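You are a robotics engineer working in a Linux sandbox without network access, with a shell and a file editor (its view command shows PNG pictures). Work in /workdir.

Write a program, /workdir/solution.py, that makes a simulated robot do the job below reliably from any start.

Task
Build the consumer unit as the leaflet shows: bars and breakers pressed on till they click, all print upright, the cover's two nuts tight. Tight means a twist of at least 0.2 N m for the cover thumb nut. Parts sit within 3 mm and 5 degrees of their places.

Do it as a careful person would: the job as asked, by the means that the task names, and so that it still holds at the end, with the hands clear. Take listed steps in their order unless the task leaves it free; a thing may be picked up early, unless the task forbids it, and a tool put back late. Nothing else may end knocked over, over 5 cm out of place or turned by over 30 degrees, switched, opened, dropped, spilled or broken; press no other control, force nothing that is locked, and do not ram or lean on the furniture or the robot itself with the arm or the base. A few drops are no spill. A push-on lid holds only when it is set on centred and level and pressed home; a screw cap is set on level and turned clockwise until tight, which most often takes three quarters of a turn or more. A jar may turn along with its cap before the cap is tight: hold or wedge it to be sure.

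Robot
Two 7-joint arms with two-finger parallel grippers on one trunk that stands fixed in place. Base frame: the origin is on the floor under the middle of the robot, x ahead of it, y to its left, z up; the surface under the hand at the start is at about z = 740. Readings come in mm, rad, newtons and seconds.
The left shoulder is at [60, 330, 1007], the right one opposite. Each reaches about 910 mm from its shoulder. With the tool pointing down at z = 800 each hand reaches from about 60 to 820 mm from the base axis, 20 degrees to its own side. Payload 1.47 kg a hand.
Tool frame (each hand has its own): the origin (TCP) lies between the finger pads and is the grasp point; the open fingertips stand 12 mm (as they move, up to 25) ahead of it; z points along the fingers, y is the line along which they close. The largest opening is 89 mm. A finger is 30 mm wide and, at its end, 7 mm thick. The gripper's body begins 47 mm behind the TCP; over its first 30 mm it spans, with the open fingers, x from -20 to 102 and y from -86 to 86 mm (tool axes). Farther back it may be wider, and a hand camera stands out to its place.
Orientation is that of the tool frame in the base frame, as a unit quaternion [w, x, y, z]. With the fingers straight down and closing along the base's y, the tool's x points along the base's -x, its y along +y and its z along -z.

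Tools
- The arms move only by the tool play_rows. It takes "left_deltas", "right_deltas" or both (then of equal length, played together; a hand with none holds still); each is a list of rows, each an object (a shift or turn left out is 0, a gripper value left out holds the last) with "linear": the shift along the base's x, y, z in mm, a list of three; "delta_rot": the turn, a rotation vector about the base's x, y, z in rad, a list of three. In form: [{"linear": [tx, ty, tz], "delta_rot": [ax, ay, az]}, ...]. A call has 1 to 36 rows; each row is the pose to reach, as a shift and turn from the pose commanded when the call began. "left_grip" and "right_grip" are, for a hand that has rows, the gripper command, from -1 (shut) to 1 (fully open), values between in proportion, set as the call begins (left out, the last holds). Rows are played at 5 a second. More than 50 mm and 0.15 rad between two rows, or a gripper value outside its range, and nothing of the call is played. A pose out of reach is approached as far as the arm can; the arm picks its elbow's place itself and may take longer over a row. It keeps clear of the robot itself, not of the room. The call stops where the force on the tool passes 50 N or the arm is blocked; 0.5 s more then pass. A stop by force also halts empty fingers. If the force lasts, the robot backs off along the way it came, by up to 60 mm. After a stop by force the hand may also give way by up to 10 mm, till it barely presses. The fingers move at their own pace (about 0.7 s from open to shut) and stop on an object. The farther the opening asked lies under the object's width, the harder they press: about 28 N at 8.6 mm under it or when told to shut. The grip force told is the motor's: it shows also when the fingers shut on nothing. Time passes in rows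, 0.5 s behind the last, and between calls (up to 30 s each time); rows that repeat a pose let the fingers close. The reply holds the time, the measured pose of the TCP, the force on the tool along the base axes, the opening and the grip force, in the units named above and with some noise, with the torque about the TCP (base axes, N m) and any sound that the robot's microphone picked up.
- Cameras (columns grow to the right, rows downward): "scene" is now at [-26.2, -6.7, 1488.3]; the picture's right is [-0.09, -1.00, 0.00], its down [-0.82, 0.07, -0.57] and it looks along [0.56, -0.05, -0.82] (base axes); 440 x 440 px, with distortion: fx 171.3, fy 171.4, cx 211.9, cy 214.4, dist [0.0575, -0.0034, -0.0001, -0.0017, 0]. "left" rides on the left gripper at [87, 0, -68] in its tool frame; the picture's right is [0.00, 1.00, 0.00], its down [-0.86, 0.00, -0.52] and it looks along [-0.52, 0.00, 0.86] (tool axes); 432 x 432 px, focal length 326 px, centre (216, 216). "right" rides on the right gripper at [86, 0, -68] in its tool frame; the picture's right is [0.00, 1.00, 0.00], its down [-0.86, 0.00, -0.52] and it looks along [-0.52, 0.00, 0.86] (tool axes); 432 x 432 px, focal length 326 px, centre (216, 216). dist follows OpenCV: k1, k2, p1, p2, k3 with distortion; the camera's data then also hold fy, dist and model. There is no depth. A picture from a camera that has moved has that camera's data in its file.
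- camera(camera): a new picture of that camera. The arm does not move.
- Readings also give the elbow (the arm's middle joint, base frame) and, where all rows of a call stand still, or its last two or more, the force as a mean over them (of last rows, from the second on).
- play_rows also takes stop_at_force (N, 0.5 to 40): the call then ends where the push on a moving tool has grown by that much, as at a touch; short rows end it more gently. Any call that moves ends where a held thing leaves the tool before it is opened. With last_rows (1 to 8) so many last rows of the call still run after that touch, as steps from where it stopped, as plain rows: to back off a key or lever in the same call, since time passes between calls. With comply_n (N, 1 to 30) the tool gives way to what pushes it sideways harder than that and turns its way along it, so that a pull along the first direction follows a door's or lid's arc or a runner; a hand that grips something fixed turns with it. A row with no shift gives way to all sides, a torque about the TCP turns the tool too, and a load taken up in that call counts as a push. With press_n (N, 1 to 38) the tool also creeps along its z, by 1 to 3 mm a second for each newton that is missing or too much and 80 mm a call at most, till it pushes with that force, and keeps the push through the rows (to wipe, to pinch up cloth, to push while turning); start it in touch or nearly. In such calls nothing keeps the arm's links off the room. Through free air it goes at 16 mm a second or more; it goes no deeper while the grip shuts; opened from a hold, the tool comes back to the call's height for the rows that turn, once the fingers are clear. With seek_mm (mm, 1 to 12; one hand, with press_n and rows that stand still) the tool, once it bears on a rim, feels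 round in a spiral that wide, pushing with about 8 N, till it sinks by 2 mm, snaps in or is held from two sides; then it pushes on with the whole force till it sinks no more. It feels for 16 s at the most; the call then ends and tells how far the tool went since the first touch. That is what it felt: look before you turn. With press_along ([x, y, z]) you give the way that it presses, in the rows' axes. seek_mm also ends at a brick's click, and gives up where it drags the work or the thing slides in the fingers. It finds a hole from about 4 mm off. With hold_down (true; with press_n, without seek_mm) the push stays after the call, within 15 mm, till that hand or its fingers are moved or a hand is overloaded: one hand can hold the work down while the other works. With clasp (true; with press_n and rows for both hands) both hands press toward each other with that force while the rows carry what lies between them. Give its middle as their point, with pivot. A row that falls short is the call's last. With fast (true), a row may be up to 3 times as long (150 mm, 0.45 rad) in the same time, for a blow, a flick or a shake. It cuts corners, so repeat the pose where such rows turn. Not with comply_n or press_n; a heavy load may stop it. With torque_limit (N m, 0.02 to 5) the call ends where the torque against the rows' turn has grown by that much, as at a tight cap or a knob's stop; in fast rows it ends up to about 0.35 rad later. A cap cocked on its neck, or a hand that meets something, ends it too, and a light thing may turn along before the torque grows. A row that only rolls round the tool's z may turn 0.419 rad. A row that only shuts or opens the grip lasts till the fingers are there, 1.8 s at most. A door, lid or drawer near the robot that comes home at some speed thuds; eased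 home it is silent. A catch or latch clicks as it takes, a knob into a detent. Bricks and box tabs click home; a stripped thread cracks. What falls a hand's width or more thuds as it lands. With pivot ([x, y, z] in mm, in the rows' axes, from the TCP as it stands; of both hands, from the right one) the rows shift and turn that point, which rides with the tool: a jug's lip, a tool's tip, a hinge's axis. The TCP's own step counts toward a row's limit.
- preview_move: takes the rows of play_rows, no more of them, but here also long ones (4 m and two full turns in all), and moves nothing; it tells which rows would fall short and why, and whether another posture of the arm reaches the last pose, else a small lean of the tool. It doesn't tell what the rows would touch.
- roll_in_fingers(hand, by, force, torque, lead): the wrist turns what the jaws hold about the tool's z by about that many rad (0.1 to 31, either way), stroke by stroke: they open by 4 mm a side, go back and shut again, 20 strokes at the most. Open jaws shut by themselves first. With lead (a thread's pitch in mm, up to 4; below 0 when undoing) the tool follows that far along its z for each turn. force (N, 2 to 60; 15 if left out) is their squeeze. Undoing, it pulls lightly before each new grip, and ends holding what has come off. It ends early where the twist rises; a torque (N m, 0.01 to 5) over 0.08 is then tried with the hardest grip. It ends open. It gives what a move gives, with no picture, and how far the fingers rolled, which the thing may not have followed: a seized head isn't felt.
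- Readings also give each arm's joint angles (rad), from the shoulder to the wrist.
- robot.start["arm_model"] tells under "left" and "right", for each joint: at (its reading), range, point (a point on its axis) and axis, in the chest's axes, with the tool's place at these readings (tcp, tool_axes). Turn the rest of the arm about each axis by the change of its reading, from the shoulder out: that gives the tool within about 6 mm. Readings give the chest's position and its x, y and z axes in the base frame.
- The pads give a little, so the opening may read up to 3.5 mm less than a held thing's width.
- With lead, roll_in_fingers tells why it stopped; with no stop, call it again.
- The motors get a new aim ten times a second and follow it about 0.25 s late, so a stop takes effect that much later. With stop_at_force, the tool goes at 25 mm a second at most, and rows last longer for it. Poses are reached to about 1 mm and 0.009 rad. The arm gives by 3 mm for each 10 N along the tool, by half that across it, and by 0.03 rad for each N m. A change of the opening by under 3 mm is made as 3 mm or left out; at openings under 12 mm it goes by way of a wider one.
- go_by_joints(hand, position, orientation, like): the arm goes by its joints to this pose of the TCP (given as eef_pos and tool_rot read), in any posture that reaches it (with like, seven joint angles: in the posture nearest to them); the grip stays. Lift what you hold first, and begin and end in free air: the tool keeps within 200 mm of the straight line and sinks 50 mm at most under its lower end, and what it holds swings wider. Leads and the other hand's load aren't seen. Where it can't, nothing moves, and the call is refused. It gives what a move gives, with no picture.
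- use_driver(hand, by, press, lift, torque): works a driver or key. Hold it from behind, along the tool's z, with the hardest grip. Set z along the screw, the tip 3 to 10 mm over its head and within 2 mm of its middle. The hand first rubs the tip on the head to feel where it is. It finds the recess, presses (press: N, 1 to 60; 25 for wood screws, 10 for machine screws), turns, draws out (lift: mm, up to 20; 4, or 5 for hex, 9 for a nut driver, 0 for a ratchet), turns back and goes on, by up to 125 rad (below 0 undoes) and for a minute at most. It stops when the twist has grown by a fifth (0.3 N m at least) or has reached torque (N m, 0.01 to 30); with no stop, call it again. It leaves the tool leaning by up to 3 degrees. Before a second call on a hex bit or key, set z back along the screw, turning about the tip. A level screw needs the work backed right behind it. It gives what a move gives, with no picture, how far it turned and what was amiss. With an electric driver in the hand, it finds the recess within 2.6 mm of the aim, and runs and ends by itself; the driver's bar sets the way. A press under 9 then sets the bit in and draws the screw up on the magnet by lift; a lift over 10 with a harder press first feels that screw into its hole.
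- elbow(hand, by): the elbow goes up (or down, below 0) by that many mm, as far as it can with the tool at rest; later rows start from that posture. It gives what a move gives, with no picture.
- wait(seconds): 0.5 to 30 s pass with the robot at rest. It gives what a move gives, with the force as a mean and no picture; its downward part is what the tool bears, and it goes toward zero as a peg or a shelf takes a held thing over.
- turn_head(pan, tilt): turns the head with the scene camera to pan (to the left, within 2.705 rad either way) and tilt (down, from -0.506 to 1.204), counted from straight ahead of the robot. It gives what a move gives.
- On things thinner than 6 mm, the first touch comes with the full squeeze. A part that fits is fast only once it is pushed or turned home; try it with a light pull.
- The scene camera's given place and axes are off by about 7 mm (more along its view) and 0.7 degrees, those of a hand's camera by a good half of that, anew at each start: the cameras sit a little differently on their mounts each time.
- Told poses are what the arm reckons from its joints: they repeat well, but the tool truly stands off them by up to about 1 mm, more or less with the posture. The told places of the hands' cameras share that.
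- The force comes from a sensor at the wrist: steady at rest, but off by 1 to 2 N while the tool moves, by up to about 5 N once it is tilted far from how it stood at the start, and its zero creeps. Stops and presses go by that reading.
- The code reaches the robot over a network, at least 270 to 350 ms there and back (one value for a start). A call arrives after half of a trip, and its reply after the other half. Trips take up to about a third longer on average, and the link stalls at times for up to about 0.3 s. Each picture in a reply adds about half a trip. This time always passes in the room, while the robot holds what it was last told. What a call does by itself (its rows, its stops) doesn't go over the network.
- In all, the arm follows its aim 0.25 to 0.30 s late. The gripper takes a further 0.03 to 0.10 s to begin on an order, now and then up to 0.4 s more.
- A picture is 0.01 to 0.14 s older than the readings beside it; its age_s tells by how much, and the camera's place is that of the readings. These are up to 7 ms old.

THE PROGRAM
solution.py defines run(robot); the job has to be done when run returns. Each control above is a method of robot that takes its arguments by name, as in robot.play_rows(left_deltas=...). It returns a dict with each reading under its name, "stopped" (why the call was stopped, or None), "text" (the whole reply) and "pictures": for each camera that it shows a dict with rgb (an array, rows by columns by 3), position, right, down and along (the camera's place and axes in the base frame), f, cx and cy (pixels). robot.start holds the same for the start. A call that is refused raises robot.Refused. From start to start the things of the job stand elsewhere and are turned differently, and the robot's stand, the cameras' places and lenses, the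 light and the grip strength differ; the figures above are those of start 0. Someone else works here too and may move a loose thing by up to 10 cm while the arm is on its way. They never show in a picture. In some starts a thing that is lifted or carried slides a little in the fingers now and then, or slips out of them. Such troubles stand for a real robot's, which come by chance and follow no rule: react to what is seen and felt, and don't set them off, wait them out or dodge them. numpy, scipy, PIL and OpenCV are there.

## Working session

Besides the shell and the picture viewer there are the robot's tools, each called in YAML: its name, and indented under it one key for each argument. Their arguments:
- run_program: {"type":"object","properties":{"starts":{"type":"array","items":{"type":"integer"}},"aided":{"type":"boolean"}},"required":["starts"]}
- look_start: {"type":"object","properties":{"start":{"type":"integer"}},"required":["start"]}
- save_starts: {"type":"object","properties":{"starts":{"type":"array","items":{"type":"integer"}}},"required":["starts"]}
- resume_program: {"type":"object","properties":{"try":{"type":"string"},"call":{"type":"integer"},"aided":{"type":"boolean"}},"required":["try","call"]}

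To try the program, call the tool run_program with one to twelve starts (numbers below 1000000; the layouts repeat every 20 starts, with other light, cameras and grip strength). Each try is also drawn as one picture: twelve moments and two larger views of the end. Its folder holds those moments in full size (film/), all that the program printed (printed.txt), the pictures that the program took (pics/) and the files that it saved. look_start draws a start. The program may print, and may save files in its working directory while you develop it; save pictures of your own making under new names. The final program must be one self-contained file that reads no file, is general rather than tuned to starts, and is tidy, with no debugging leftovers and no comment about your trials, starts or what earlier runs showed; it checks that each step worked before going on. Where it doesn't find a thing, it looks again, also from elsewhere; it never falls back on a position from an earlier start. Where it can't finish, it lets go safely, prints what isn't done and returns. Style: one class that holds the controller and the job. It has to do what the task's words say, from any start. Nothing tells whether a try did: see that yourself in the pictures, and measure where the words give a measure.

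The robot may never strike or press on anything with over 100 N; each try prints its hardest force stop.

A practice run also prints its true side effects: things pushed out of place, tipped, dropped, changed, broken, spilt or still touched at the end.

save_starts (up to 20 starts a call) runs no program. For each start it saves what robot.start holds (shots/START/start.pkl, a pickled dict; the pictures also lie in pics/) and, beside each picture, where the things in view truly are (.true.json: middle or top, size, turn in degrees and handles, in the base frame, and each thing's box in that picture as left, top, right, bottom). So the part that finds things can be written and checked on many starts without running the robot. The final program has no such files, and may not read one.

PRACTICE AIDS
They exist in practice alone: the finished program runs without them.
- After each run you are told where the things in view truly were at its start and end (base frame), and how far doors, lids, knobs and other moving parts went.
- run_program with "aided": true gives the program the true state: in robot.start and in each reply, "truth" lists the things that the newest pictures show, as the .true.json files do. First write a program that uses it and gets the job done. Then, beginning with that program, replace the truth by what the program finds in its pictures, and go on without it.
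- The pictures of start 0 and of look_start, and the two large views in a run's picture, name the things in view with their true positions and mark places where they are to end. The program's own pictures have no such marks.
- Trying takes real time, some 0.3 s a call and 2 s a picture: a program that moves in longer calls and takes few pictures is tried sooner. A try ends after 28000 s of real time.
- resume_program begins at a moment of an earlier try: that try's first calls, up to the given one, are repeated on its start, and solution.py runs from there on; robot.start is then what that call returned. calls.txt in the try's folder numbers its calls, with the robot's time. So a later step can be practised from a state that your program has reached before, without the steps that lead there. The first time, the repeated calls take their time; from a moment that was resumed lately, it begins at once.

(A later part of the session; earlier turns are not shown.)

View /workdir/v/scenes0.png

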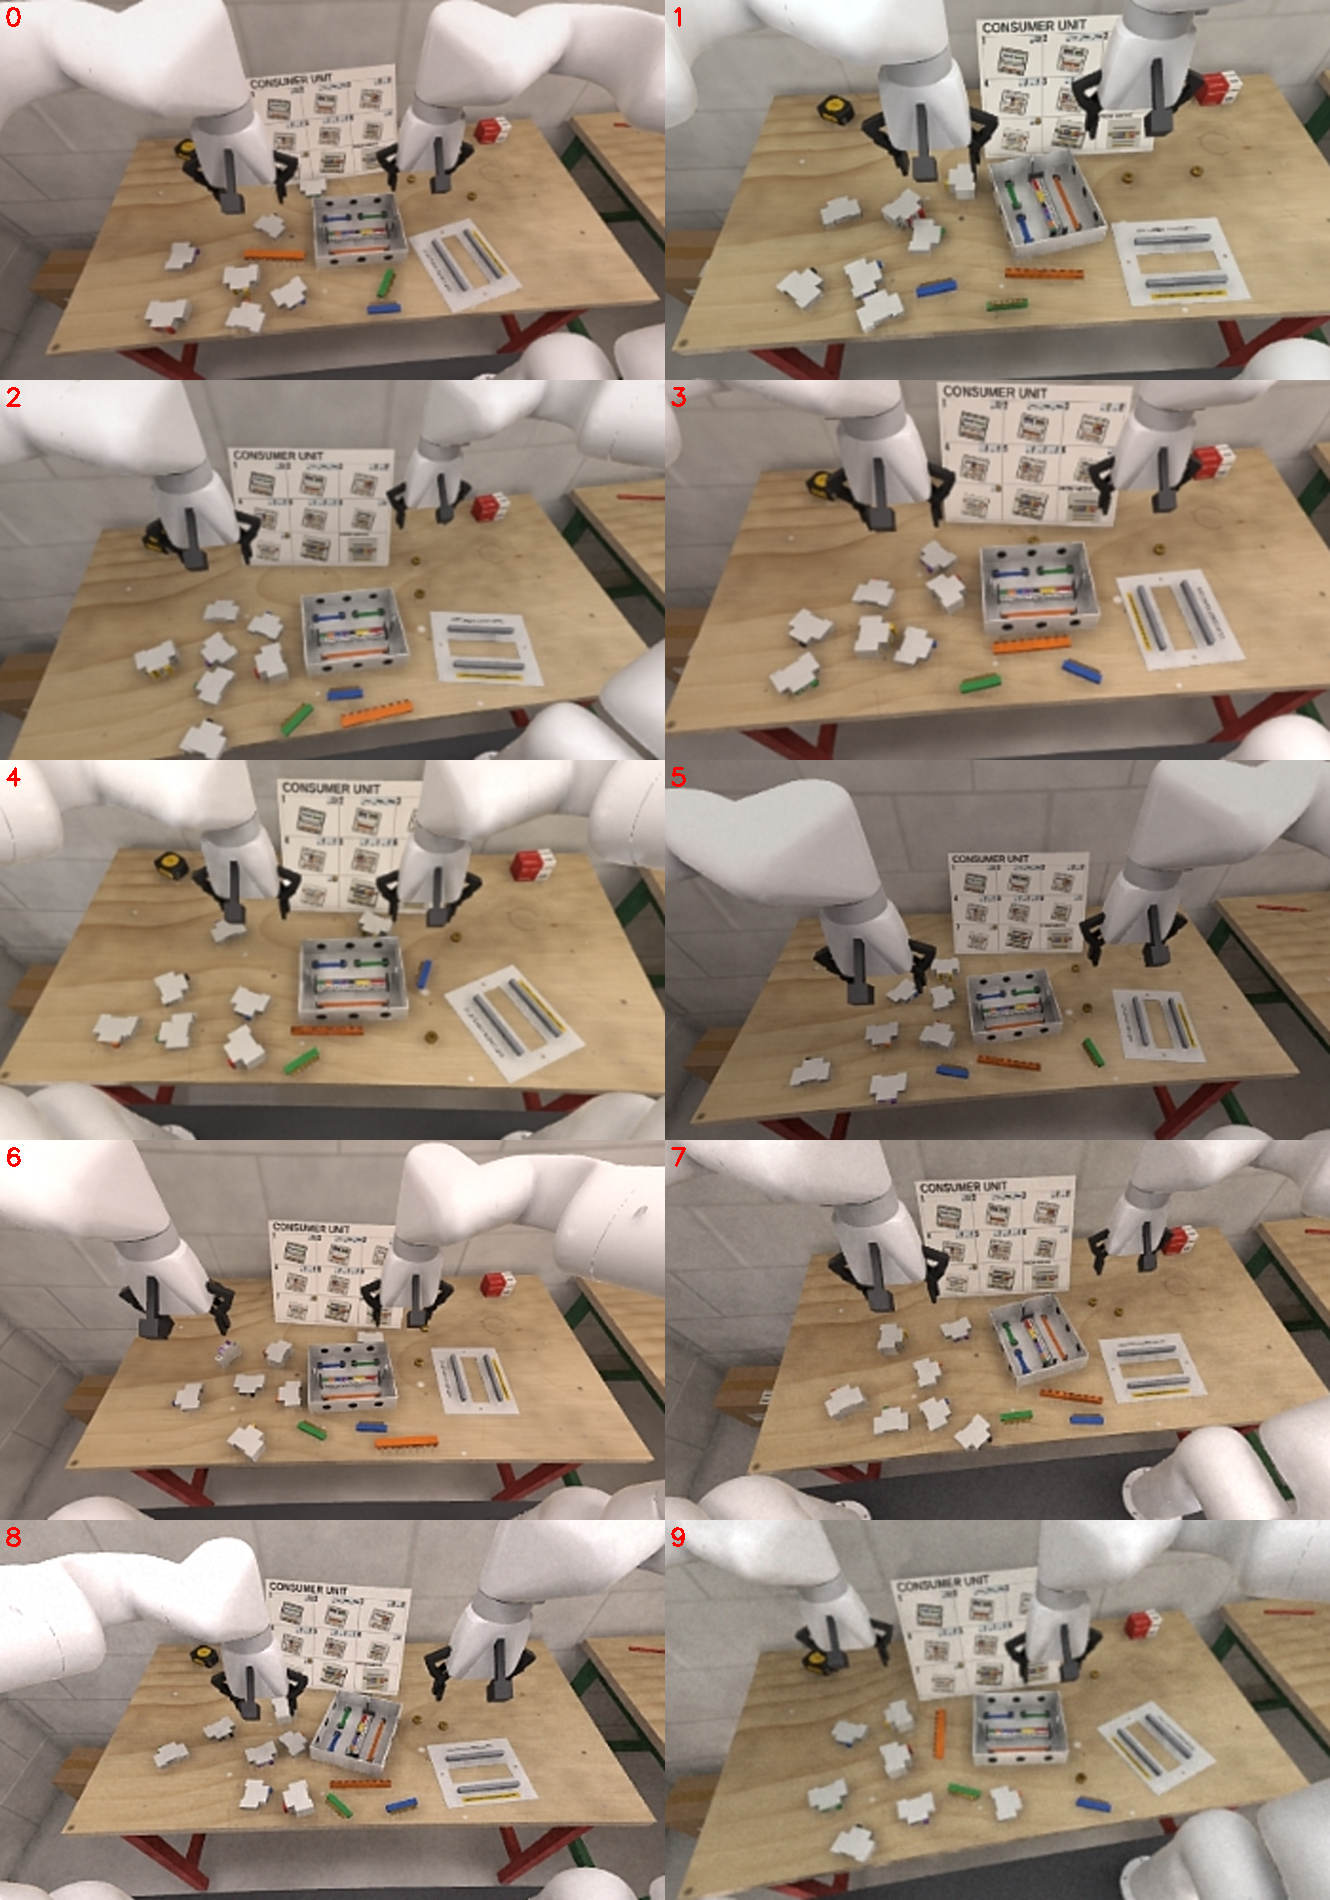

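View /workdir/v/scenes1.png

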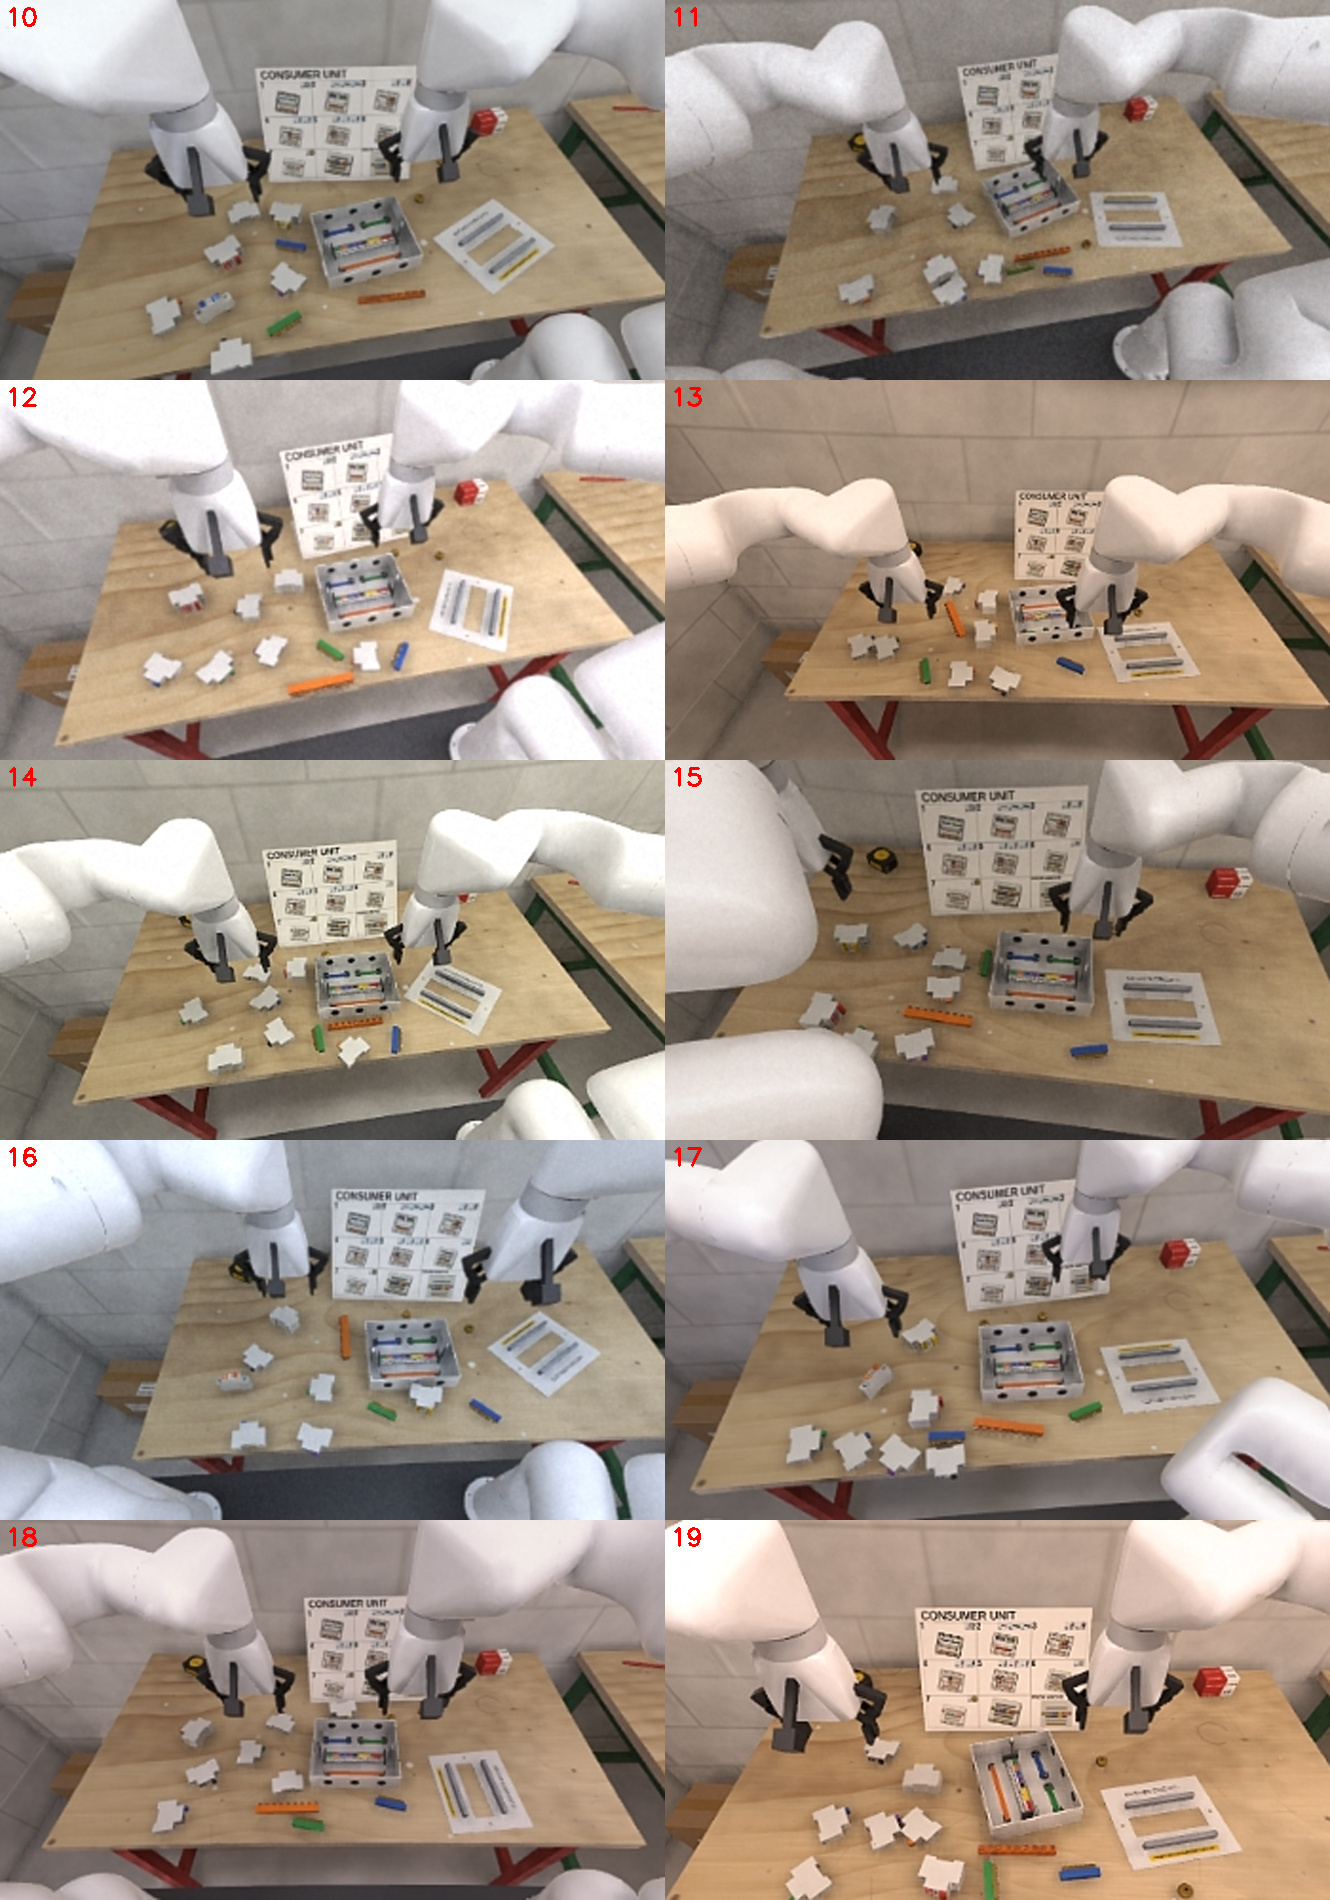

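```bash
cd /workdir; mkdir -p dev; cat > dev/base.py <<'EOF'
import time, json, pickle, os
import numpy as np, cv2
from scipy.spatial.transform import Rotation as Rot
def q2R(q): return Rot.from_quat([q[1],q[2],q[3],q[0]]).as_matrix()
def R2q(R):
    q=Rot.from_matrix(R).as_quat(); return [float(q[3]),float(q[0]),float(q[1]),float(q[2])]
def rv(v): return Rot.from_rotvec(v).as_matrix()
def Rz(a): return rv([0,0,np.radians(a)])
def Ry(a): return rv([0,np.radians(a),0])
def Rx(a): return rv([np.radians(a),0,0])
DOWN=np.diag([-1.,1,-1])
CAMP=np.array([86.5,0,-68]); CAMR=np.array([[0,1,0],[-.856,0,-.517],[-.517,0,.856]]).T
class X:
    def __init__(s,robot):
        s.r=robot; s.last=robot.start
        s.P={h:np.array(robot.start[h+'_eef_pos'],float) for h in('left','right')}
        s.R={h:q2R(robot.start[h+'_tool_rot']) for h in('left','right')}
    def sync(s,h):
        s.P[h]=np.array(s.last[h+'_eef_pos'],float); s.R[h]=q2R(s.last[h+'_tool_rot'])
    def move(s,h,p=None,R=None,grip=None,step=40,rstep=.13,hold=0,show=False,**kw):
        p=s.P[h] if p is None else np.array(p,float); R=s.R[h] if R is None else R
        d=p-s.P[h]; w=Rot.from_matrix(R@s.R[h].T).as_rotvec()
        n=int(max(1,np.ceil(np.linalg.norm(d)/step),np.ceil(np.linalg.norm(w)/rstep)))
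        if n+hold>36:
            s.move(h,s.P[h]+d/2,rv(w/2)@s.R[h],grip,step,rstep,**kw); return s.move(h,p,R,grip,step,rstep,hold,show,**kw)
        rows=[{'linear':list(map(float,d*min(1,k/n))),'delta_rot':list(map(float,w*min(1,k/n)))} for k in range(1,n+1+hold)]
        a={h+'_deltas':rows}
        if grip is not None: a[h+'_grip']=grip
        t=time.time()
        s.last=s.r.play_rows(**a,**kw)
        s.P[h]=p; s.R[h]=R
        e=np.array(s.last[h+'_eef_pos'])-p
        print('move',h,np.round(p,1),'err',np.round(e,1),'F',s.last[h+'_force'],'w',s.last[h+'_width'],s.last['stopped'],list(s.last['pictures']),'t',s.last['time_s'],'real %.1f'%(time.time()-t))
        if show: print(s.last['text'])
        if s.last['stopped'] or np.linalg.norm(e)>8: s.sync(h)
        return s.last
    def joints(s,h,p,R,like=None):
        kw={} if like is None else {'like':list(map(float,like))}
        s.last=s.r.go_by_joints(hand=h,position=list(map(float,p)),orientation=R2q(R),**kw)
        print('joints',h,np.round(p,1),s.last[h+'_eef_pos'],s.last[h+'_joint angles'],s.last['stopped'])
        s.P[h]=np.array(p,float); s.R[h]=R
        return s.last
    def campose(s,target,dist,R):
        along=R@CAMR[:,2]
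        return np.array(target)-along*dist-R@CAMP
EOF
cat > dev/e1.py <<'EOF'
def run(robot):
    x=X(robot)
    print(os.getcwd(), [a for a in dir(robot)])
    print(robot.start.keys())
    r=robot.camera(camera='scene'); print(r['text']); print(r.keys())
    x.move('left',[350,300,1100],show=True)
    c=np.array([823,-117,873.]); a=-97
    Rl=Rz(a+90)
    right=Rl@np.array([0,-1,0]); up=Rl@np.array([.5,0,.866])
    R=Rl@Ry(-28)@DOWN
    c=c-Rl@np.array([20,0,0])
    x.move('right',x.campose(c,380,R),R,grip=1,show=True)
    for i,v in enumerate((85,-5,-95)):
        for u in ((-140,0,140) if i%2==0 else (140,0,-140)):
            x.move('right',x.campose(c+right*u+up*(v-30),175,R),R)
            if 'right' not in x.last['pictures']: robot.camera(camera='right')
EOF
cat dev/base.py dev/e1.py > solution.py
```

```text
(no output)
```

run_program:
  starts: [3]
  aided: true

```text
start 3: the program ran to its end; ended at 30 s after 21 calls; force stops 0; side effects: none; picture: runs/003_start3/film.png
truly, at the start (base frame, mm): consumer unit base middle [515.0, -100.0, 776.0], turned -90.0 degrees; consumer unit cover middle [432.0, -394.0, 750.0], turned -177.0 degrees; neutral terminal bar middle [317.0, -172.0, 747.0], turned 60.0 degrees; earth terminal bar middle [306.0, 31.0, 747.0], turned 100.0 degrees; insulated busbar middle [383.0, -77.0, 746.0], turned 92.0 degrees; main switch module middle [521.0, 89.0, 758.0], turned -55.0 degrees; earth leakage module middle [418.0, 236.0, 758.0], turned -91.0 degrees; hob breaker module middle [449.0, 381.0, 749.0], turned 149.0 degrees; oven breaker module middle [627.0, 126.0, 749.0], turned 135.0 degrees; socket breaker module middle [391.0, 155.0, 749.0], turned -106.0 degrees; fridge breaker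 module middle [539.0, 252.0, 749.0], turned -15.0 degrees; light breaker module middle [343.0, 376.0, 749.0], turned -141.0 degrees; cover thumb nut middle [616.0, -406.0, 748.0], turned -32.0 degrees; cover thumb nut middle [666.0, -112.0, 748.0], turned 50.0 degrees; leaflet middle [823.0, -117.0, 873.0], turned -97.0 degrees
truly, at the end (base frame, mm): consumer unit base middle [515.0, -100.0, 776.0], turned -90.0 degrees; consumer unit cover middle [432.0, -394.0, 750.0], turned -177.0 degrees; neutral terminal bar middle [317.0, -172.0, 747.0], turned 60.0 degrees; earth terminal bar middle [306.0, 31.0, 747.0], turned 100.0 degrees; insulated busbar middle [383.0, -77.0, 746.0], turned 92.0 degrees; main switch module middle [521.0, 89.0, 758.0], turned -55.0 degrees; earth leakage module middle [418.0, 236.0, 758.0], turned -91.0 degrees; hob breaker module middle [449.0, 381.0, 749.0], turned 149.0 degrees; oven breaker module middle [627.0, 126.0, 749.0], turned 135.0 degrees; socket breaker module middle [391.0, 155.0, 749.0], turned -106.0 degrees; fridge breaker module middle [539.0, 252.0, 749.0], turned -15.0 degrees; light breaker module middle [343.0, 376.0, 749.0], turned -141.0 degrees; cover thumb nut middle [616.0, -406.0, 748.0], turned -32.0 degrees; cover thumb nut middle [666.0, -112.0, 748.0], turned 50.0 degrees; leaflet middle [823.0, -117.0, 873.0], turned -97.0 degrees; wall plug box middle [890.0, -610.0, 770.0], turned -84.0 degrees
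 0.0]
left_width: 88.7
left_grip_force: 0.0
left_joint angles: [0.581, -0.663, -0.311, 2.204, -0.19, 1.58, -2.81]
left_elbow: [-49.1, 421.1, 1269.2]
right_eef_pos: [490.2, -246.5, 1014.6]
right_tool_rot: [0.0, 0.0, 1.0, 0.0]
right_force: [-0.2, 0.1, 0.0]
right_wrist_torque: [-0.01, -0.02, 0.0]
right_width: 88.7
right_grip_force: 0.1
right_joint angles: [1.798, -0.759, -1.222, 1.997, -0.707, 1.485, -2.375]
right_elbow: [151.0, -503.0, 1231.9]
left joints allow a turn about the tool's z of: [1.571, -6.283]
chest position: [0.0, 0.1, 1007.1]
chest axes: [[1.0, 0.0, 0.0], [0.0, 1.0, 0.0], [0.0, 0.0, 1.0]]
head pan, tilt: [-0.087, 0.993]
move right [ 586.9  -88.  1048.5] err [ 0.7 -1.6 -0.9] F [-0.6, 0.3, -0.3] w 88.7 None [] t 6.1 real 1.9
time_s: 6.1
left_eef_pos: [350.7, 299.1, 1100.0]
left_tool_rot: [-0.001, -0.001, 1.0, 0.001]
left_force: [0.0, 0.1, 0.1]
left_wrist_torque: [-0.02, 0.01, 0.01]
left_width: 88.7
left_grip_force: 0.0
left_joint angles: [0.581, -0.663, -0.311, 2.204, -0.19, 1.58, -2.81]
left_elbow: [-49.1, 421.1, 1269.2]
right_eef_pos: [587.6, -89.6, 1047.6]
right_tool_rot: [0.24, 0.06, 0.969, -0.014]
right_force: [-0.6, 0.3, -0.3]
right_wrist_torque: [-0.05, -0.14, -0.03]
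right_width: 88.7
right_grip_force: 0.1
right_joint angles: [2.335, -0.45, -1.588, 1.845, -0.923, 1.082, -1.977]
right_elbow: [187.0, -386.0, 1270.0]
right joints allow a turn about the tool's z of: [5.236, -1.222]
chest position: [0.0, 0.1, 1007.1]
chest axes: [[1.0, 0.0, 0.0], [0.0, 1.0, 0.0], [0.0, 0.0, 1.0]]
head pan, tilt: [-0.087, 0.993]
move right [805.9  26.2 991. ] err [-75.2 -40.8  18.8] F [-0.9, 0.3, -0.4] w 88.7 None [] t 8.2 real 1.8
move right [ 788.8 -112.8  991. ] err [0.1 1.  0.6] F [-0.9, 0.5, -0.5] w 88.7 None [] t 10.3 real 1.2
move right [ 771.8 -251.8  991. ] err [-0.3  0.5  0.9] F [-0.5, 0.4, -0.3] w 88.7 None [] t 13.6 real 1.9
move right [ 727.1 -246.3  913. ] err [-0.5  1.5  0.5] F [-0.7, 0.4, -0.5] w 88.7 None [] t 15.6 real 1.1
move right [ 744.2 -107.3  913. ] err [-0.7  0.5  1.4] F [-0.7, 0.3, -0.3] w 88.7 None [] t 18.7 real 1.7
move right [761.2  31.6 913. ] err [ -5.5 -43.7   0.7] F [-0.5, 0.4, -0.2] w 88.7 None [] t 21.6 real 1.8
move right [716.6  37.1 835.1] err [ 19.4 -24.6  38.4] F [-0.7, 0.3, -0.1] w 88.7 None [] t 23.6 real 1.1
move right [ 699.5 -101.8  835.1] err [-0.5  2.3 -0. ] F [-0.4, 0.3, -0.4] w 88.7 None [] t 26.7 real 1.8
move right [ 682.5 -240.8  835.1] err [-0.9  1.8 -0. ] F [-0.7, 0.3, -0.3] w 88.7 None [] t 29.1 real 1.3
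```

```bash
cd /workdir; ls -R runs/003_start3; head -40 runs/003_start3/printed.txt; cat runs/003_start3/calls.txt | head
```

```text
runs/003_start3:
calls.txt
film
film.png
pics
printed.txt
solution.py

runs/003_start3/film:
00_0s.png
01_0s.png
02_0s.png
03_6s.png
04_14s.png
05_14s.png
06_19s.png
07_19s.png
08_24s.png
09_29s.png
10_29s.png
11_30s.png

runs/003_start3/pics:
000_left.json
000_left.png
000_right.json
000_right.png
000_scene.json
000_scene.png
001_scene.json
001_scene.png
006_right.json
006_right.png
008_right.json
008_right.png
011_right.json
011_right.png
013_right.json
013_right.png
016_right.json
016_right.png
018_right.json
018_right.png
020_right.json
020_right.png
023_right.json
023_right.png
026_right.json
026_right.png
/workdir/runs/003_start3 ['Refused', '__class__', '__delattr__', '__dict__', '__dir__', '__doc__', '__eq__', '__firstlineno__', '__format__', '__ge__', '__getattr__', '__getattribute__', '__getstate__', '__gt__', '__hash__', '__init__', '__init_subclass__', '__le__', '__lt__', '__module__', '__ne__', '__new__', '__reduce__', '__reduce_ex__', '__repr__', '__setattr__', '__sizeof__', '__static_attributes__', '__str__', '__subclasshook__', '__weakref__', '_answer', '_n', 'start']
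dict_keys(['stopped', 'text', 'time_s', 'left_eef_pos', 'left_tool_rot', 'left_force', 'left_wrist_torque', 'left_width', 'left_grip_force', 'left_joint angles', 'left_elbow', 'right_eef_pos', 'right_tool_rot', 'right_force', 'right_wrist_torque', 'right_width', 'right_grip_force', 'right_joint angles', 'right_elbow', 'chest position', 'chest axes', 'head pan, tilt', 'truth', 'pictures', 'arm_model'])
taken
dict_keys(['stopped', 'text', 'taken', 'truth', 'pictures'])
move left [ 350.  300. 1100.] err [ 0.7 -1.  -0.1] F [-0.1, -0.2, -0.1] w 88.7 None [] t 3.3 real 2.1
time_s: 3.3
left_eef_pos: [350.7, 299.0, 1099.9]
left_tool_rot: [-0.001, 0.0, 1.0, 0.001]
left_force: [-0.1, -0.2, -0.1]
left_wrist_torque: [0.02, 0.0, 0.0]
left_width: 88.7
left_grip_force: 0.0
left_joint angles: [0.581, -0.663, -0.311, 2.204, -0.19, 1.58, -2.81]
left_elbow: [-49.1, 421.1, 1269.2]
right_eef_pos: [490.2, -246.5, 1014.6]
right_tool_rot: [0.0, 0.0, 1.0, 0.0]
right_force: [-0.2, 0.1, 0.0]
right_wrist_torque: [-0.01, -0.02, 0.0]
right_width: 88.7
right_grip_force: 0.1
right_joint angles: [1.798, -0.759, -1.222, 1.997, -0.707, 1.485, -2.375]
right_elbow: [151.0, -503.0, 1231.9]
left joints allow a turn about the tool's z of: [1.571, -6.283]
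chest position: [0.0, 0.1, 1007.1]
chest axes: [[1.0, 0.0, 0.0], [0.0, 1.0, 0.0], [0.0, 0.0, 1.0]]
head pan, tilt: [-0.087, 0.993]
move right [ 586.9  -88.  1048.5] err [ 0.7 -1.6 -0.9] F [-0.6, 0.3, -0.3] w 88.7 None [] t 6.1 real 1.9
time_s: 6.1
left_eef_pos: [350.7, 299.1, 1100.0]
left_tool_rot: [-0.001, -0.001, 1.0, 0.001]
left_force: [0.0, 0.1, 0.1]
left_wrist_torque: [-0.02, 0.01, 0.01]
left_width: 88.7
left_grip_force: 0.0
left_joint angles: [0.581, -0.663, -0.311, 2.204, -0.19, 1.58, -2.81]
left_elbow: [-49.1, 421.1, 1269.2]
right_eef_pos: [587.6, -89.6, 1047.6]
right_tool_rot: [0.24, 0.06, 0.969, -0.014]
right_force: [-0.6, 0.3, -0.3]
right_wrist_torque: [-0.05, -0.14, -0.03]
1 0.2 s camera
2 3.3 s play_rows
3 6.1 s play_rows
4 8.2 s play_rows
5 8.6 s camera
6 10.3 s play_rows
7 10.7 s camera
8 13.6 s play_rows
9 13.9 s camera
10 15.6 s play_rows
```

View /workdir/runs/003_start3/film.png

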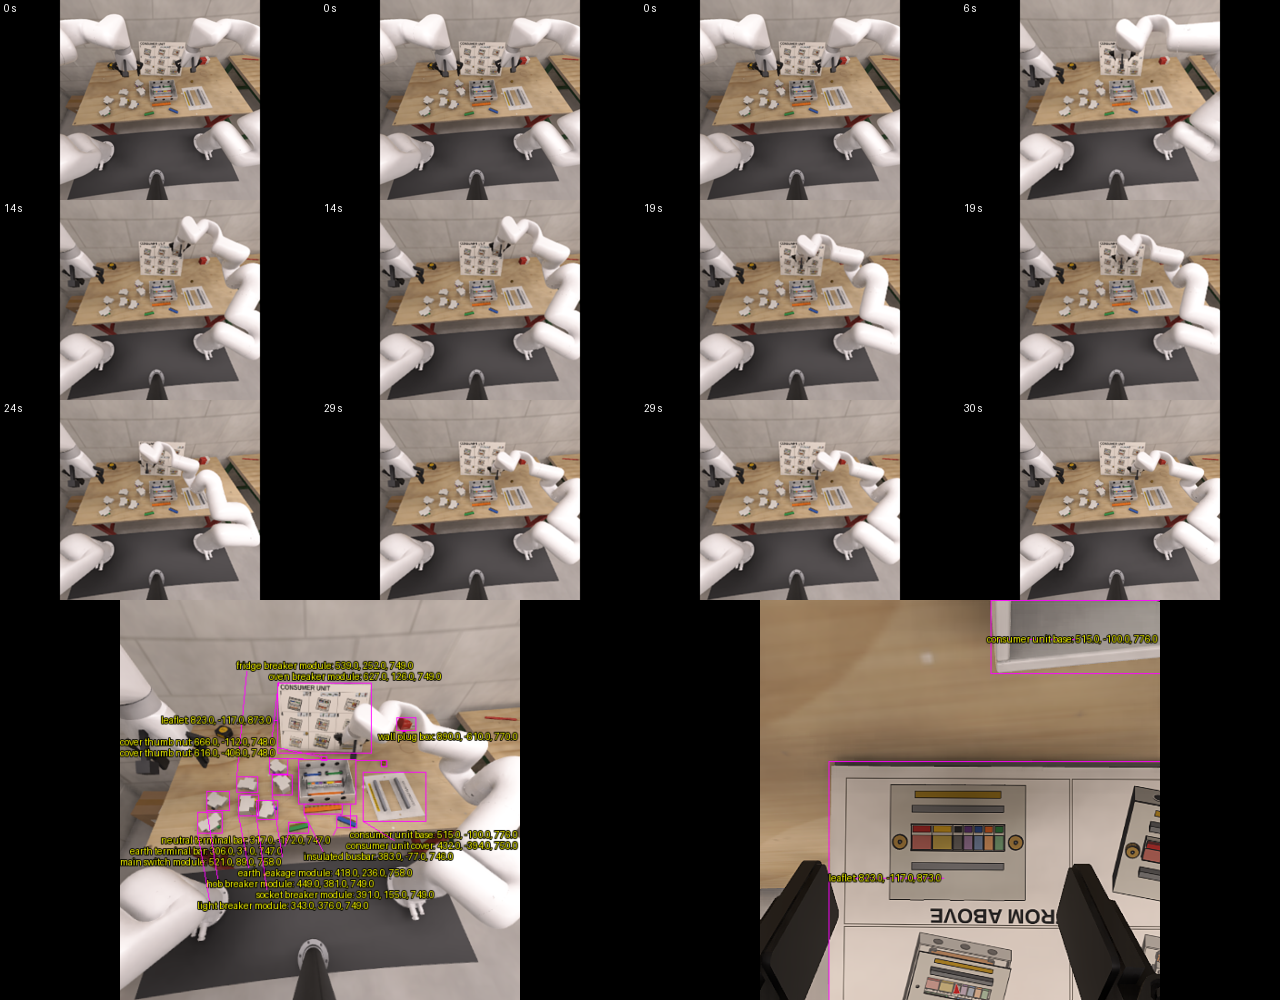

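```bash
cd /workdir; python3 -c "
import cv2,numpy as np
L=['006','008','011','018','016','013','020','023','026']
ims=[cv2.resize(cv2.imread(f'runs/003_start3/pics/{k}_right.png')[::-1,::-1],None,fx=1.4,fy=1.4,interpolation=cv2.INTER_CUBIC) for k in L]
cv2.imwrite('v/leaf.png',np.vstack([np.hstack(ims[i*3:i*3+3]) for i in range(3)]))
"
```

```text
(no output)
```

View /workdir/v/leaf.png

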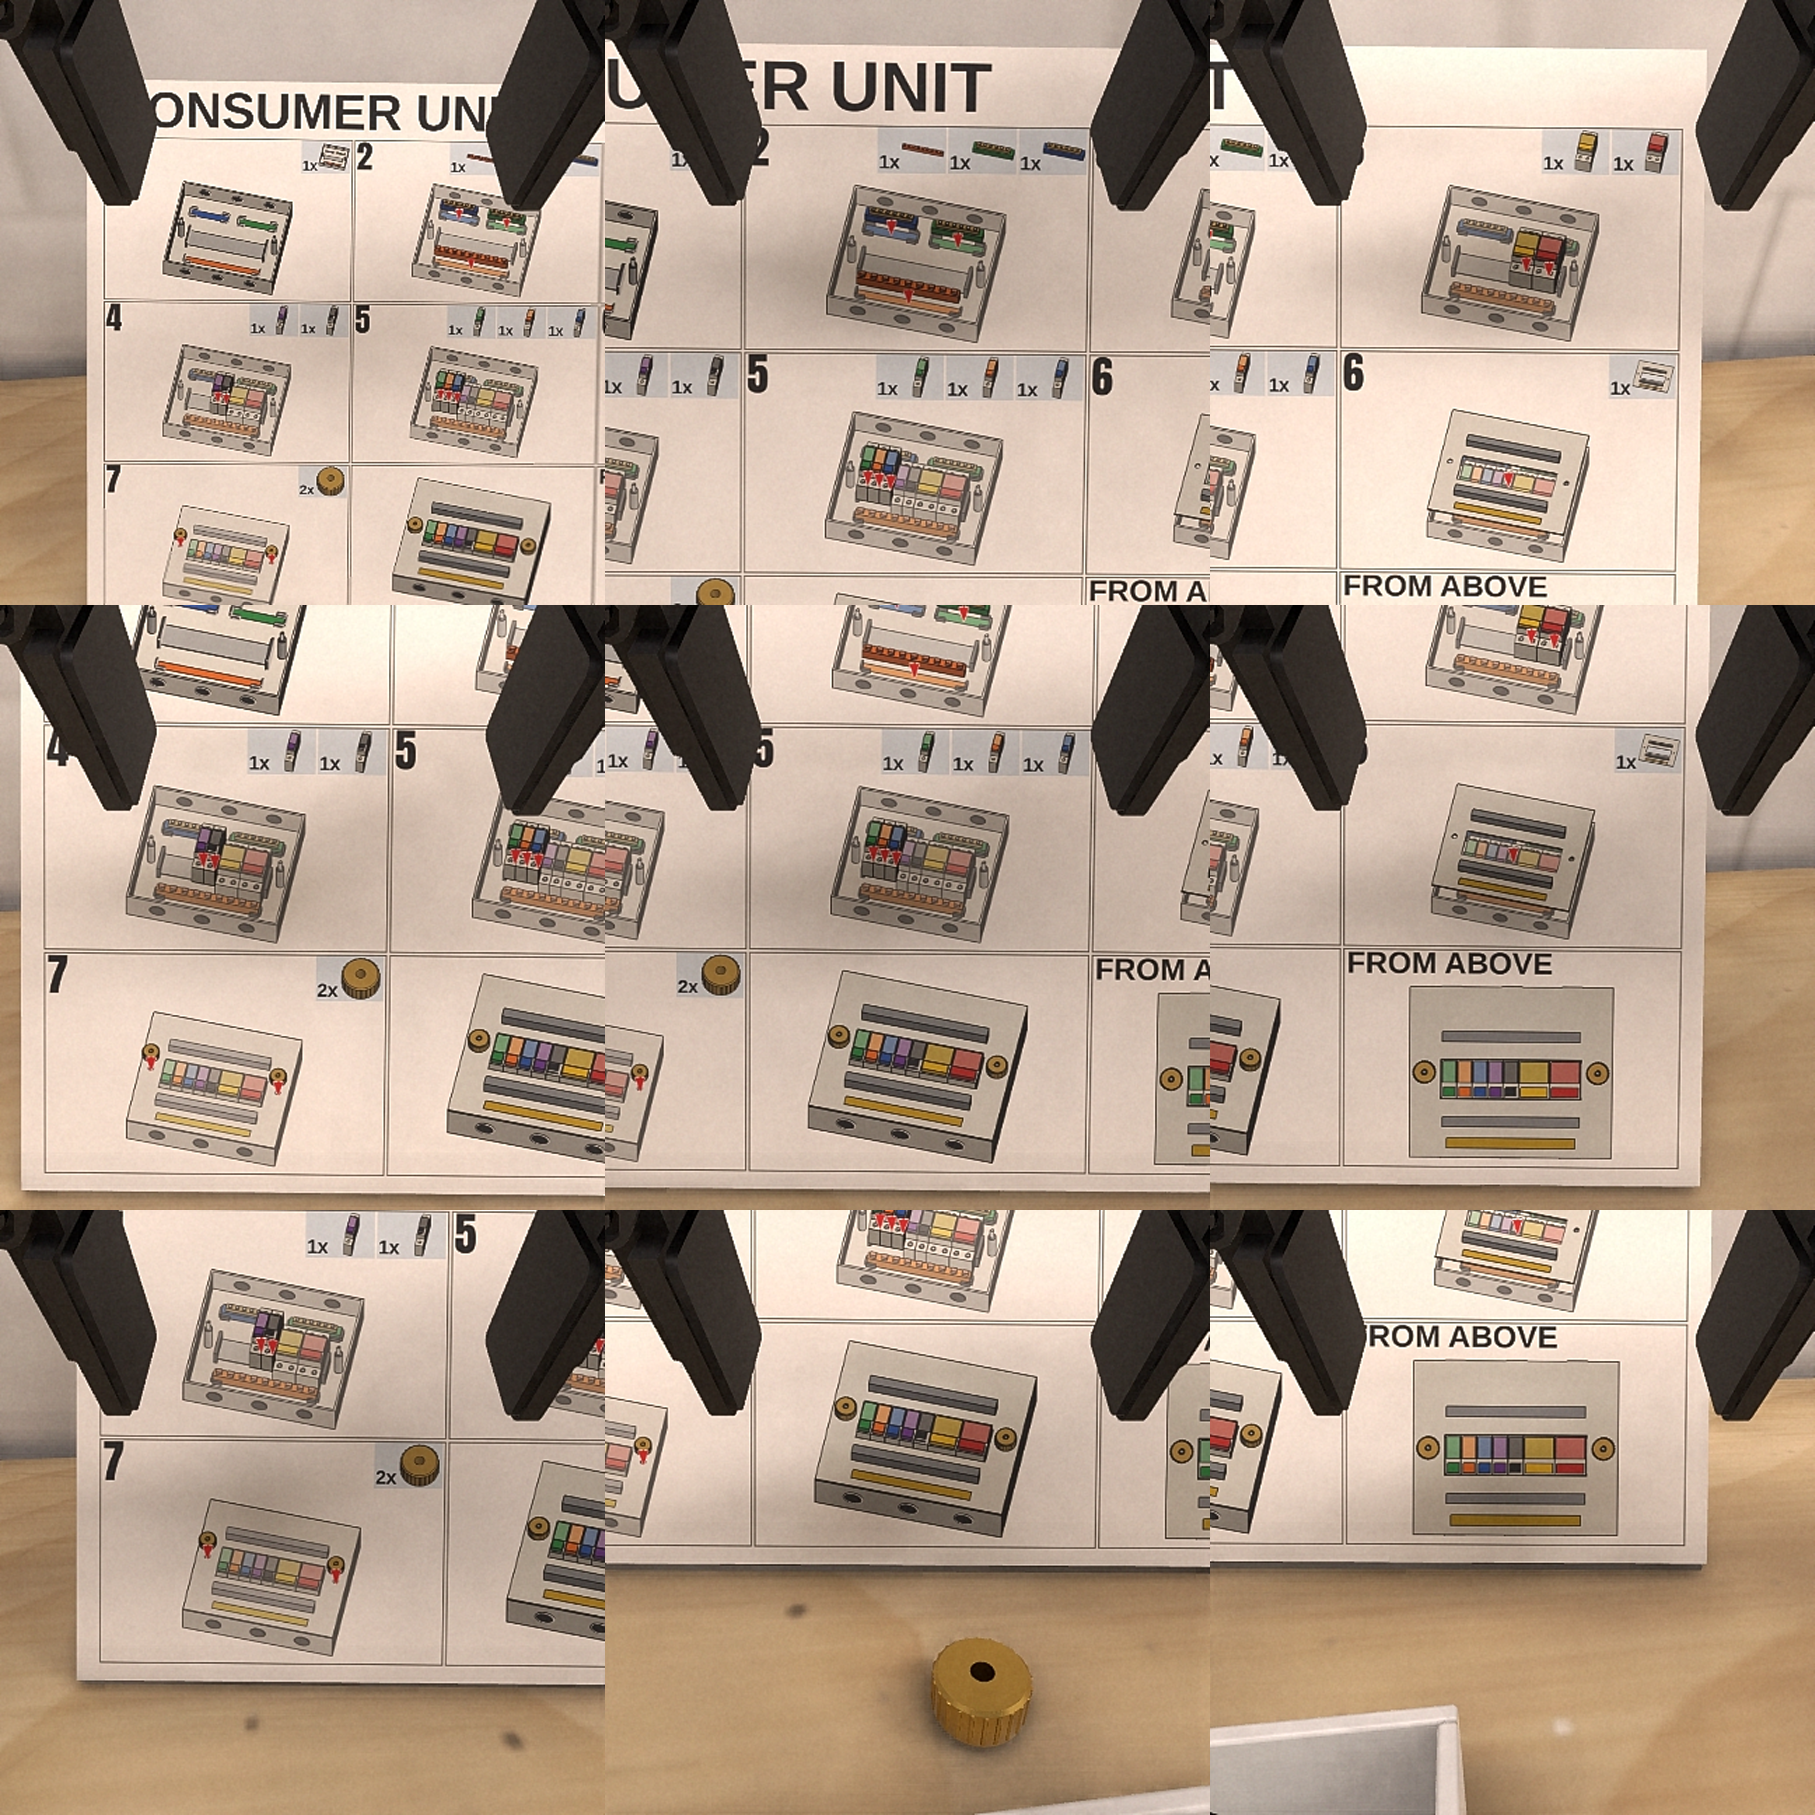

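```bash
cd /workdir
cat > dev/e2.py <<'EOF'
def run(robot):
    x=X(robot)
    T={t['name']:t for t in robot.start['truth']}
    def shot(h,name,tgt,dist,yaw,tilt):
        R=Rz(yaw)@Ry(tilt)@DOWN
        p=x.campose(tgt,dist,R)
        x.move(h,p,R,hold=2)
        r=robot.camera(camera=h); pic=r['pictures'][h]
        pickle.dump((pic,x.last[h+'_eef_pos'],x.last[h+'_tool_rot'],r['truth']),open(name+'.pkl','wb'))
        cv2.imwrite(name+'.png',pic['rgb'][:,:,::-1])
    x.move('left',[350,350,1050])
    b=np.array([515,-100,760.])
    shot('right','b0',b,330,0,31)
    shot('right','b1',b+[-50,-55,0],190,0,31)
    shot('right','b2',b+[-50,55,0],190,0,31)
    shot('right','b3',b+[45,55,0],190,0,31)
    shot('right','b4',b+[45,-55,0],190,0,31)
    shot('right','b5',b+[45,-55,0],220,0,0)
    shot('right','b6',b+[45,55,0],220,0,0)
    shot('right','b7',b+[0,0,0],300,0,-10)
    shot('right','b8',b+[0,0,0],300,45,-10)
    shot('right','b9',b+[0,60,0],240,90,-10)
    shot('right','b10',b+[-55,60,0],220,90,0)
    shot('right','b11',b+[55,60,0],220,90,0)
    x.move('right',[450,-200,1000],DOWN)
    shot('right','b12',b+[0,-60,0],240,-60,-10)
    c=np.array(T['consumer unit cover']['centre'])
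    shot('right','c0',c,330,0,31)
    shot('right','c1',c,300,0,-15)
    shot('right','c2',c,300,80,-15)
    for i,n in enumerate(['neutral terminal bar','insulated busbar']):
        c=np.array(T[n]['centre'])
        shot('right','r%d0'%i,c,190,0,31)
        shot('right','r%d1'%i,c,190,0,0)
        shot('right','r%d2'%i,c,190,80,0)
    x.move('right',[400,-350,1000],DOWN)
    for i,n in enumerate(['main switch module','earth leakage module','hob breaker module','oven breaker module','socket breaker module','fridge breaker module','light breaker module']):
        c=np.array(T[n]['centre'])
        shot('left','m%d0'%i,c,190,0,31)
        shot('left','m%d1'%i,c,200,0,-10)
        shot('left','m%d2'%i,c,200,-80,-10)
EOF
cat dev/base.py dev/e2.py > solution.py
```

```text
(no output)
```

run_program:
  starts: [17]
  aided: true

```text
start 17: the program ran to its end; ended at 148 s after 89 calls; force stops 0; side effects: none; picture: runs/004_start17/film.png
truly, at the start (base frame, mm): consumer unit base middle [515.0, -100.0, 776.0], turned -90.0 degrees; consumer unit cover middle [469.0, -420.0, 750.0], turned 94.0 degrees; neutral terminal bar middle [327.0, 100.0, 747.0], turned -92.0 degrees; earth terminal bar middle [368.0, -223.0, 747.0], turned -70.0 degrees; insulated busbar middle [343.0, -38.0, 746.0], turned -102.0 degrees; main switch module middle [401.0, 145.0, 758.0], turned -89.0 degrees; earth leakage module middle [618.0, 169.0, 758.0], turned -138.0 degrees; hob breaker module middle [268.0, 100.0, 749.0], turned 160.0 degrees; oven breaker module middle [291.0, 205.0, 749.0], turned 113.0 degrees; socket breaker module middle [318.0, 291.0, 749.0], turned -56.0 degrees; fridge breaker module middle [480.0, 267.0, 775.0],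 turned 52.0 degrees; light breaker module middle [339.0, 396.0, 749.0], turned -80.0 degrees; cover thumb nut middle [681.0, -157.0, 748.0], turned -99.0 degrees; cover thumb nut middle [663.0, 6.0, 748.0], turned -10.0 degrees; leaflet middle [838.0, -147.0, 873.0], turned -84.0 degrees
truly, at the end (base frame, mm): consumer unit base middle [515.0, -100.0, 776.0], turned -90.0 degrees; consumer unit cover middle [469.0, -420.0, 750.0], turned 94.0 degrees; neutral terminal bar middle [327.0, 100.0, 747.0], turned -92.0 degrees; earth terminal bar middle [368.0, -223.0, 747.0], turned -70.0 degrees; insulated busbar middle [343.0, -38.0, 746.0], turned -102.0 degrees; main switch module middle [401.0, 145.0, 758.0], turned -89.0 degrees; earth leakage module middle [618.0, 169.0, 758.0], turned -138.0 degrees; hob breaker module middle [268.0, 100.0, 749.0], turned 160.0 degrees; oven breaker module middle [291.0, 205.0, 749.0], turned 113.0 degrees; socket breaker module middle [318.0, 291.0, 749.0], turned -56.0 degrees; fridge breaker module middle [480.0, 267.0, 775.0], turned 52.0 degrees; light breaker module middle [339.0, 396.0, 749.0], turned -80.0 degrees; cover thumb nut middle [681.0, -157.0, 748.0], turned -99.0 degrees
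w 88.7 None [] t 63.9 real 2.6
move right [331.3 -38.  840.6] err [-0.7  0.4 -0.2] F [0.2, -0.1, 0.1] w 88.7 None [] t 66.8 real 1.7
move right [341.  -49.6 840.6] err [-0.1  0.5 -0.3] F [0.2, 0.1, 0.5] w 88.7 None [] t 70.9 real 2.6
move right [ 400. -350. 1000.] err [-0.9  0.4  0.5] F [0.2, 0.2, 0.4] w 88.7 None [] t 74.6 real 2.2
move left [439.7 145.  845.2] err [-0.1 -0.6 -0.2] F [0.9, -0.3, -1.6] w 88.7 None [] t 77.5 real 2.1
move left [366.4 145.  856.7] err [-0.3 -0.1  0.1] F [-0.1, -0.3, -0.1] w 88.7 None [] t 80.8 real 1.8
move left [395.  179.  856.7] err [-3.3 -4.4 -0.5] F [0.0, -0.6, -0.3] w 88.7 None [] t 84.9 real 2.6
move left [656.7 169.  845.2] err [-29.3  -2.6   1.5] F [0.7, -0.3, -1.1] w 88.7 None [] t 88.6 real 2.1
move left [583.4 169.  856.7] err [-0.1 -0.3 -0.2] F [-0.3, 0.1, 0.1] w 88.7 None [] t 91.6 real 1.8
move left [612.  203.  856.7] err [-10.3 -12.4  -0.4] F [-0.7, 0.0, -0.2] w 88.7 None [] t 94.7 real 1.9
move left [306.7 100.  836.2] err [-0.2  0.5  0.5] F [1.5, -0.1, -1.2] w 88.7 None [] t 98.3 real 2.5
move left [233.4 100.  847.7] err [0.2 0.2 0.1] F [-0.1, 0.3, 0.0] w 88.7 None [] t 101.4 real 1.9
move left [262.  134.  847.7] err [ 0.4  0.3 -0.1] F [-0.7, -0.1, -0.7] w 88.7 None [] t 105.5 real 2.5
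move left [329.7 205.  836.2] err [-0.2  0.7 -0.1] F [0.9, -0.1, -1.4] w 88.7 None [] t 109.8 real 2.6
move left [256.4 205.  847.7] err [0.1 0.4 0.4] F [-0.2, 0.0, 0.0] w 88.7 None [] t 113.0 real 1.8
move left [285.  239.  847.7] err [-3.1 -5.3  0.9] F [-0.4, -0.2, -0.5] w 88.7 None [] t 116.5 real 2.2
move left [356.7 291.  836.2] err [-3.2 -4.5  0. ] F [1.0, -0.1, -1.0] w 88.7 None [] t 120.8 real 2.7
move left [283.4 291.  847.7] err [-3.8 -5.   1. ] F [-0.7, 0.3, -0.1] w 88.7 None [] t 124.0 real 1.8
move left [312.  325.  847.7] err [-10.4 -13.9   1.7] F [-0.6, 0.1, -0.3] w 88.7 None [] t 127.5 real 2.2
move left [518.7 267.  862.2] err [ 0.7 -0.3 -0.7] F [0.9, 0.3, -1.1] w 88.7 None [] t 131.2 real 2.1
move left [445.4 267.  873.7] err [ 0.1 -0.4 -0.3] F [-0.3, 0.3, -0.2] w 88.7 None [] t 134.4 real 2.0
move left [474.  301.  873.7] err [ -9.2 -11.8  -0.2] F [0.1, -0.2, -0.5] w 88.7 None [] t 137.5 real 2.0
move left [377.7 396.  836.2] err [-0.4  0.4 -0.4] F [0.7, -0.1, -1.5] w 88.7 None [] t 141.2 real 2.3
move left [304.4 396.  847.7] err [-0.5 -0.1 -0.4] F [-0.2, 0.2, -0.5] w 88.7 None [] t 144.3 real 1.9
move left [333.  430.  847.7] err [-17.4 -21.6  -0.1] F [-0.7, -0.2, -0.4] w 88.7 None [] t 146.9 real 1.6
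```

```bash
cd /workdir; cat > dev/mont.py <<'EOF'
import sys,cv2,numpy as np,os
def mont(files,out,cols=3,s=1.4,crop=None,labels=None):
    ims=[]
    for i,f in enumerate(files):
        im=cv2.imread(f) if isinstance(f,str) else f
        if crop: im=im[crop[1]:crop[3],crop[0]:crop[2]]
        im=cv2.resize(im,None,fx=s,fy=s,interpolation=cv2.INTER_CUBIC if s>=1 else cv2.INTER_AREA)
        lab=labels[i] if labels else (os.path.basename(f)[:-4] if isinstance(f,str) else str(i))
        cv2.putText(im,lab,(4,18),0,0.6,(0,0,255),2)
        ims.append(im)
    H=max(i.shape[0] for i in ims); W=max(i.shape[1] for i in ims)
    ims=[cv2.copyMakeBorder(i,0,H-i.shape[0],0,W-i.shape[1],cv2.BORDER_CONSTANT) for i in ims]
    while len(ims)%cols: ims.append(ims[0]*0)
    cv2.imwrite(out,np.vstack([np.hstack(ims[i:i+cols]) for i in range(0,len(ims),cols)]))
if __name__=='__main__':
    mont(sys.argv[4:],sys.argv[1],int(sys.argv[2]),float(sys.argv[3]))
EOF
D=runs/004_start17; python3 dev/mont.py v/a.png 3 1.4 $D/b{0,1,2,3,4,5,7,9,10}.png;  python3 dev/mont.py v/b.png 3 1.3 $D/c{0,1,2}.png $D/r{00,01,02,10,11,12}.png; python3 dev/mont.py v/c.png 4 1.1 $D/m{00,01,02,10,11,12,20,30,31,32,40,50,51,52,60,61}.png
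```

```text
(no output)
```

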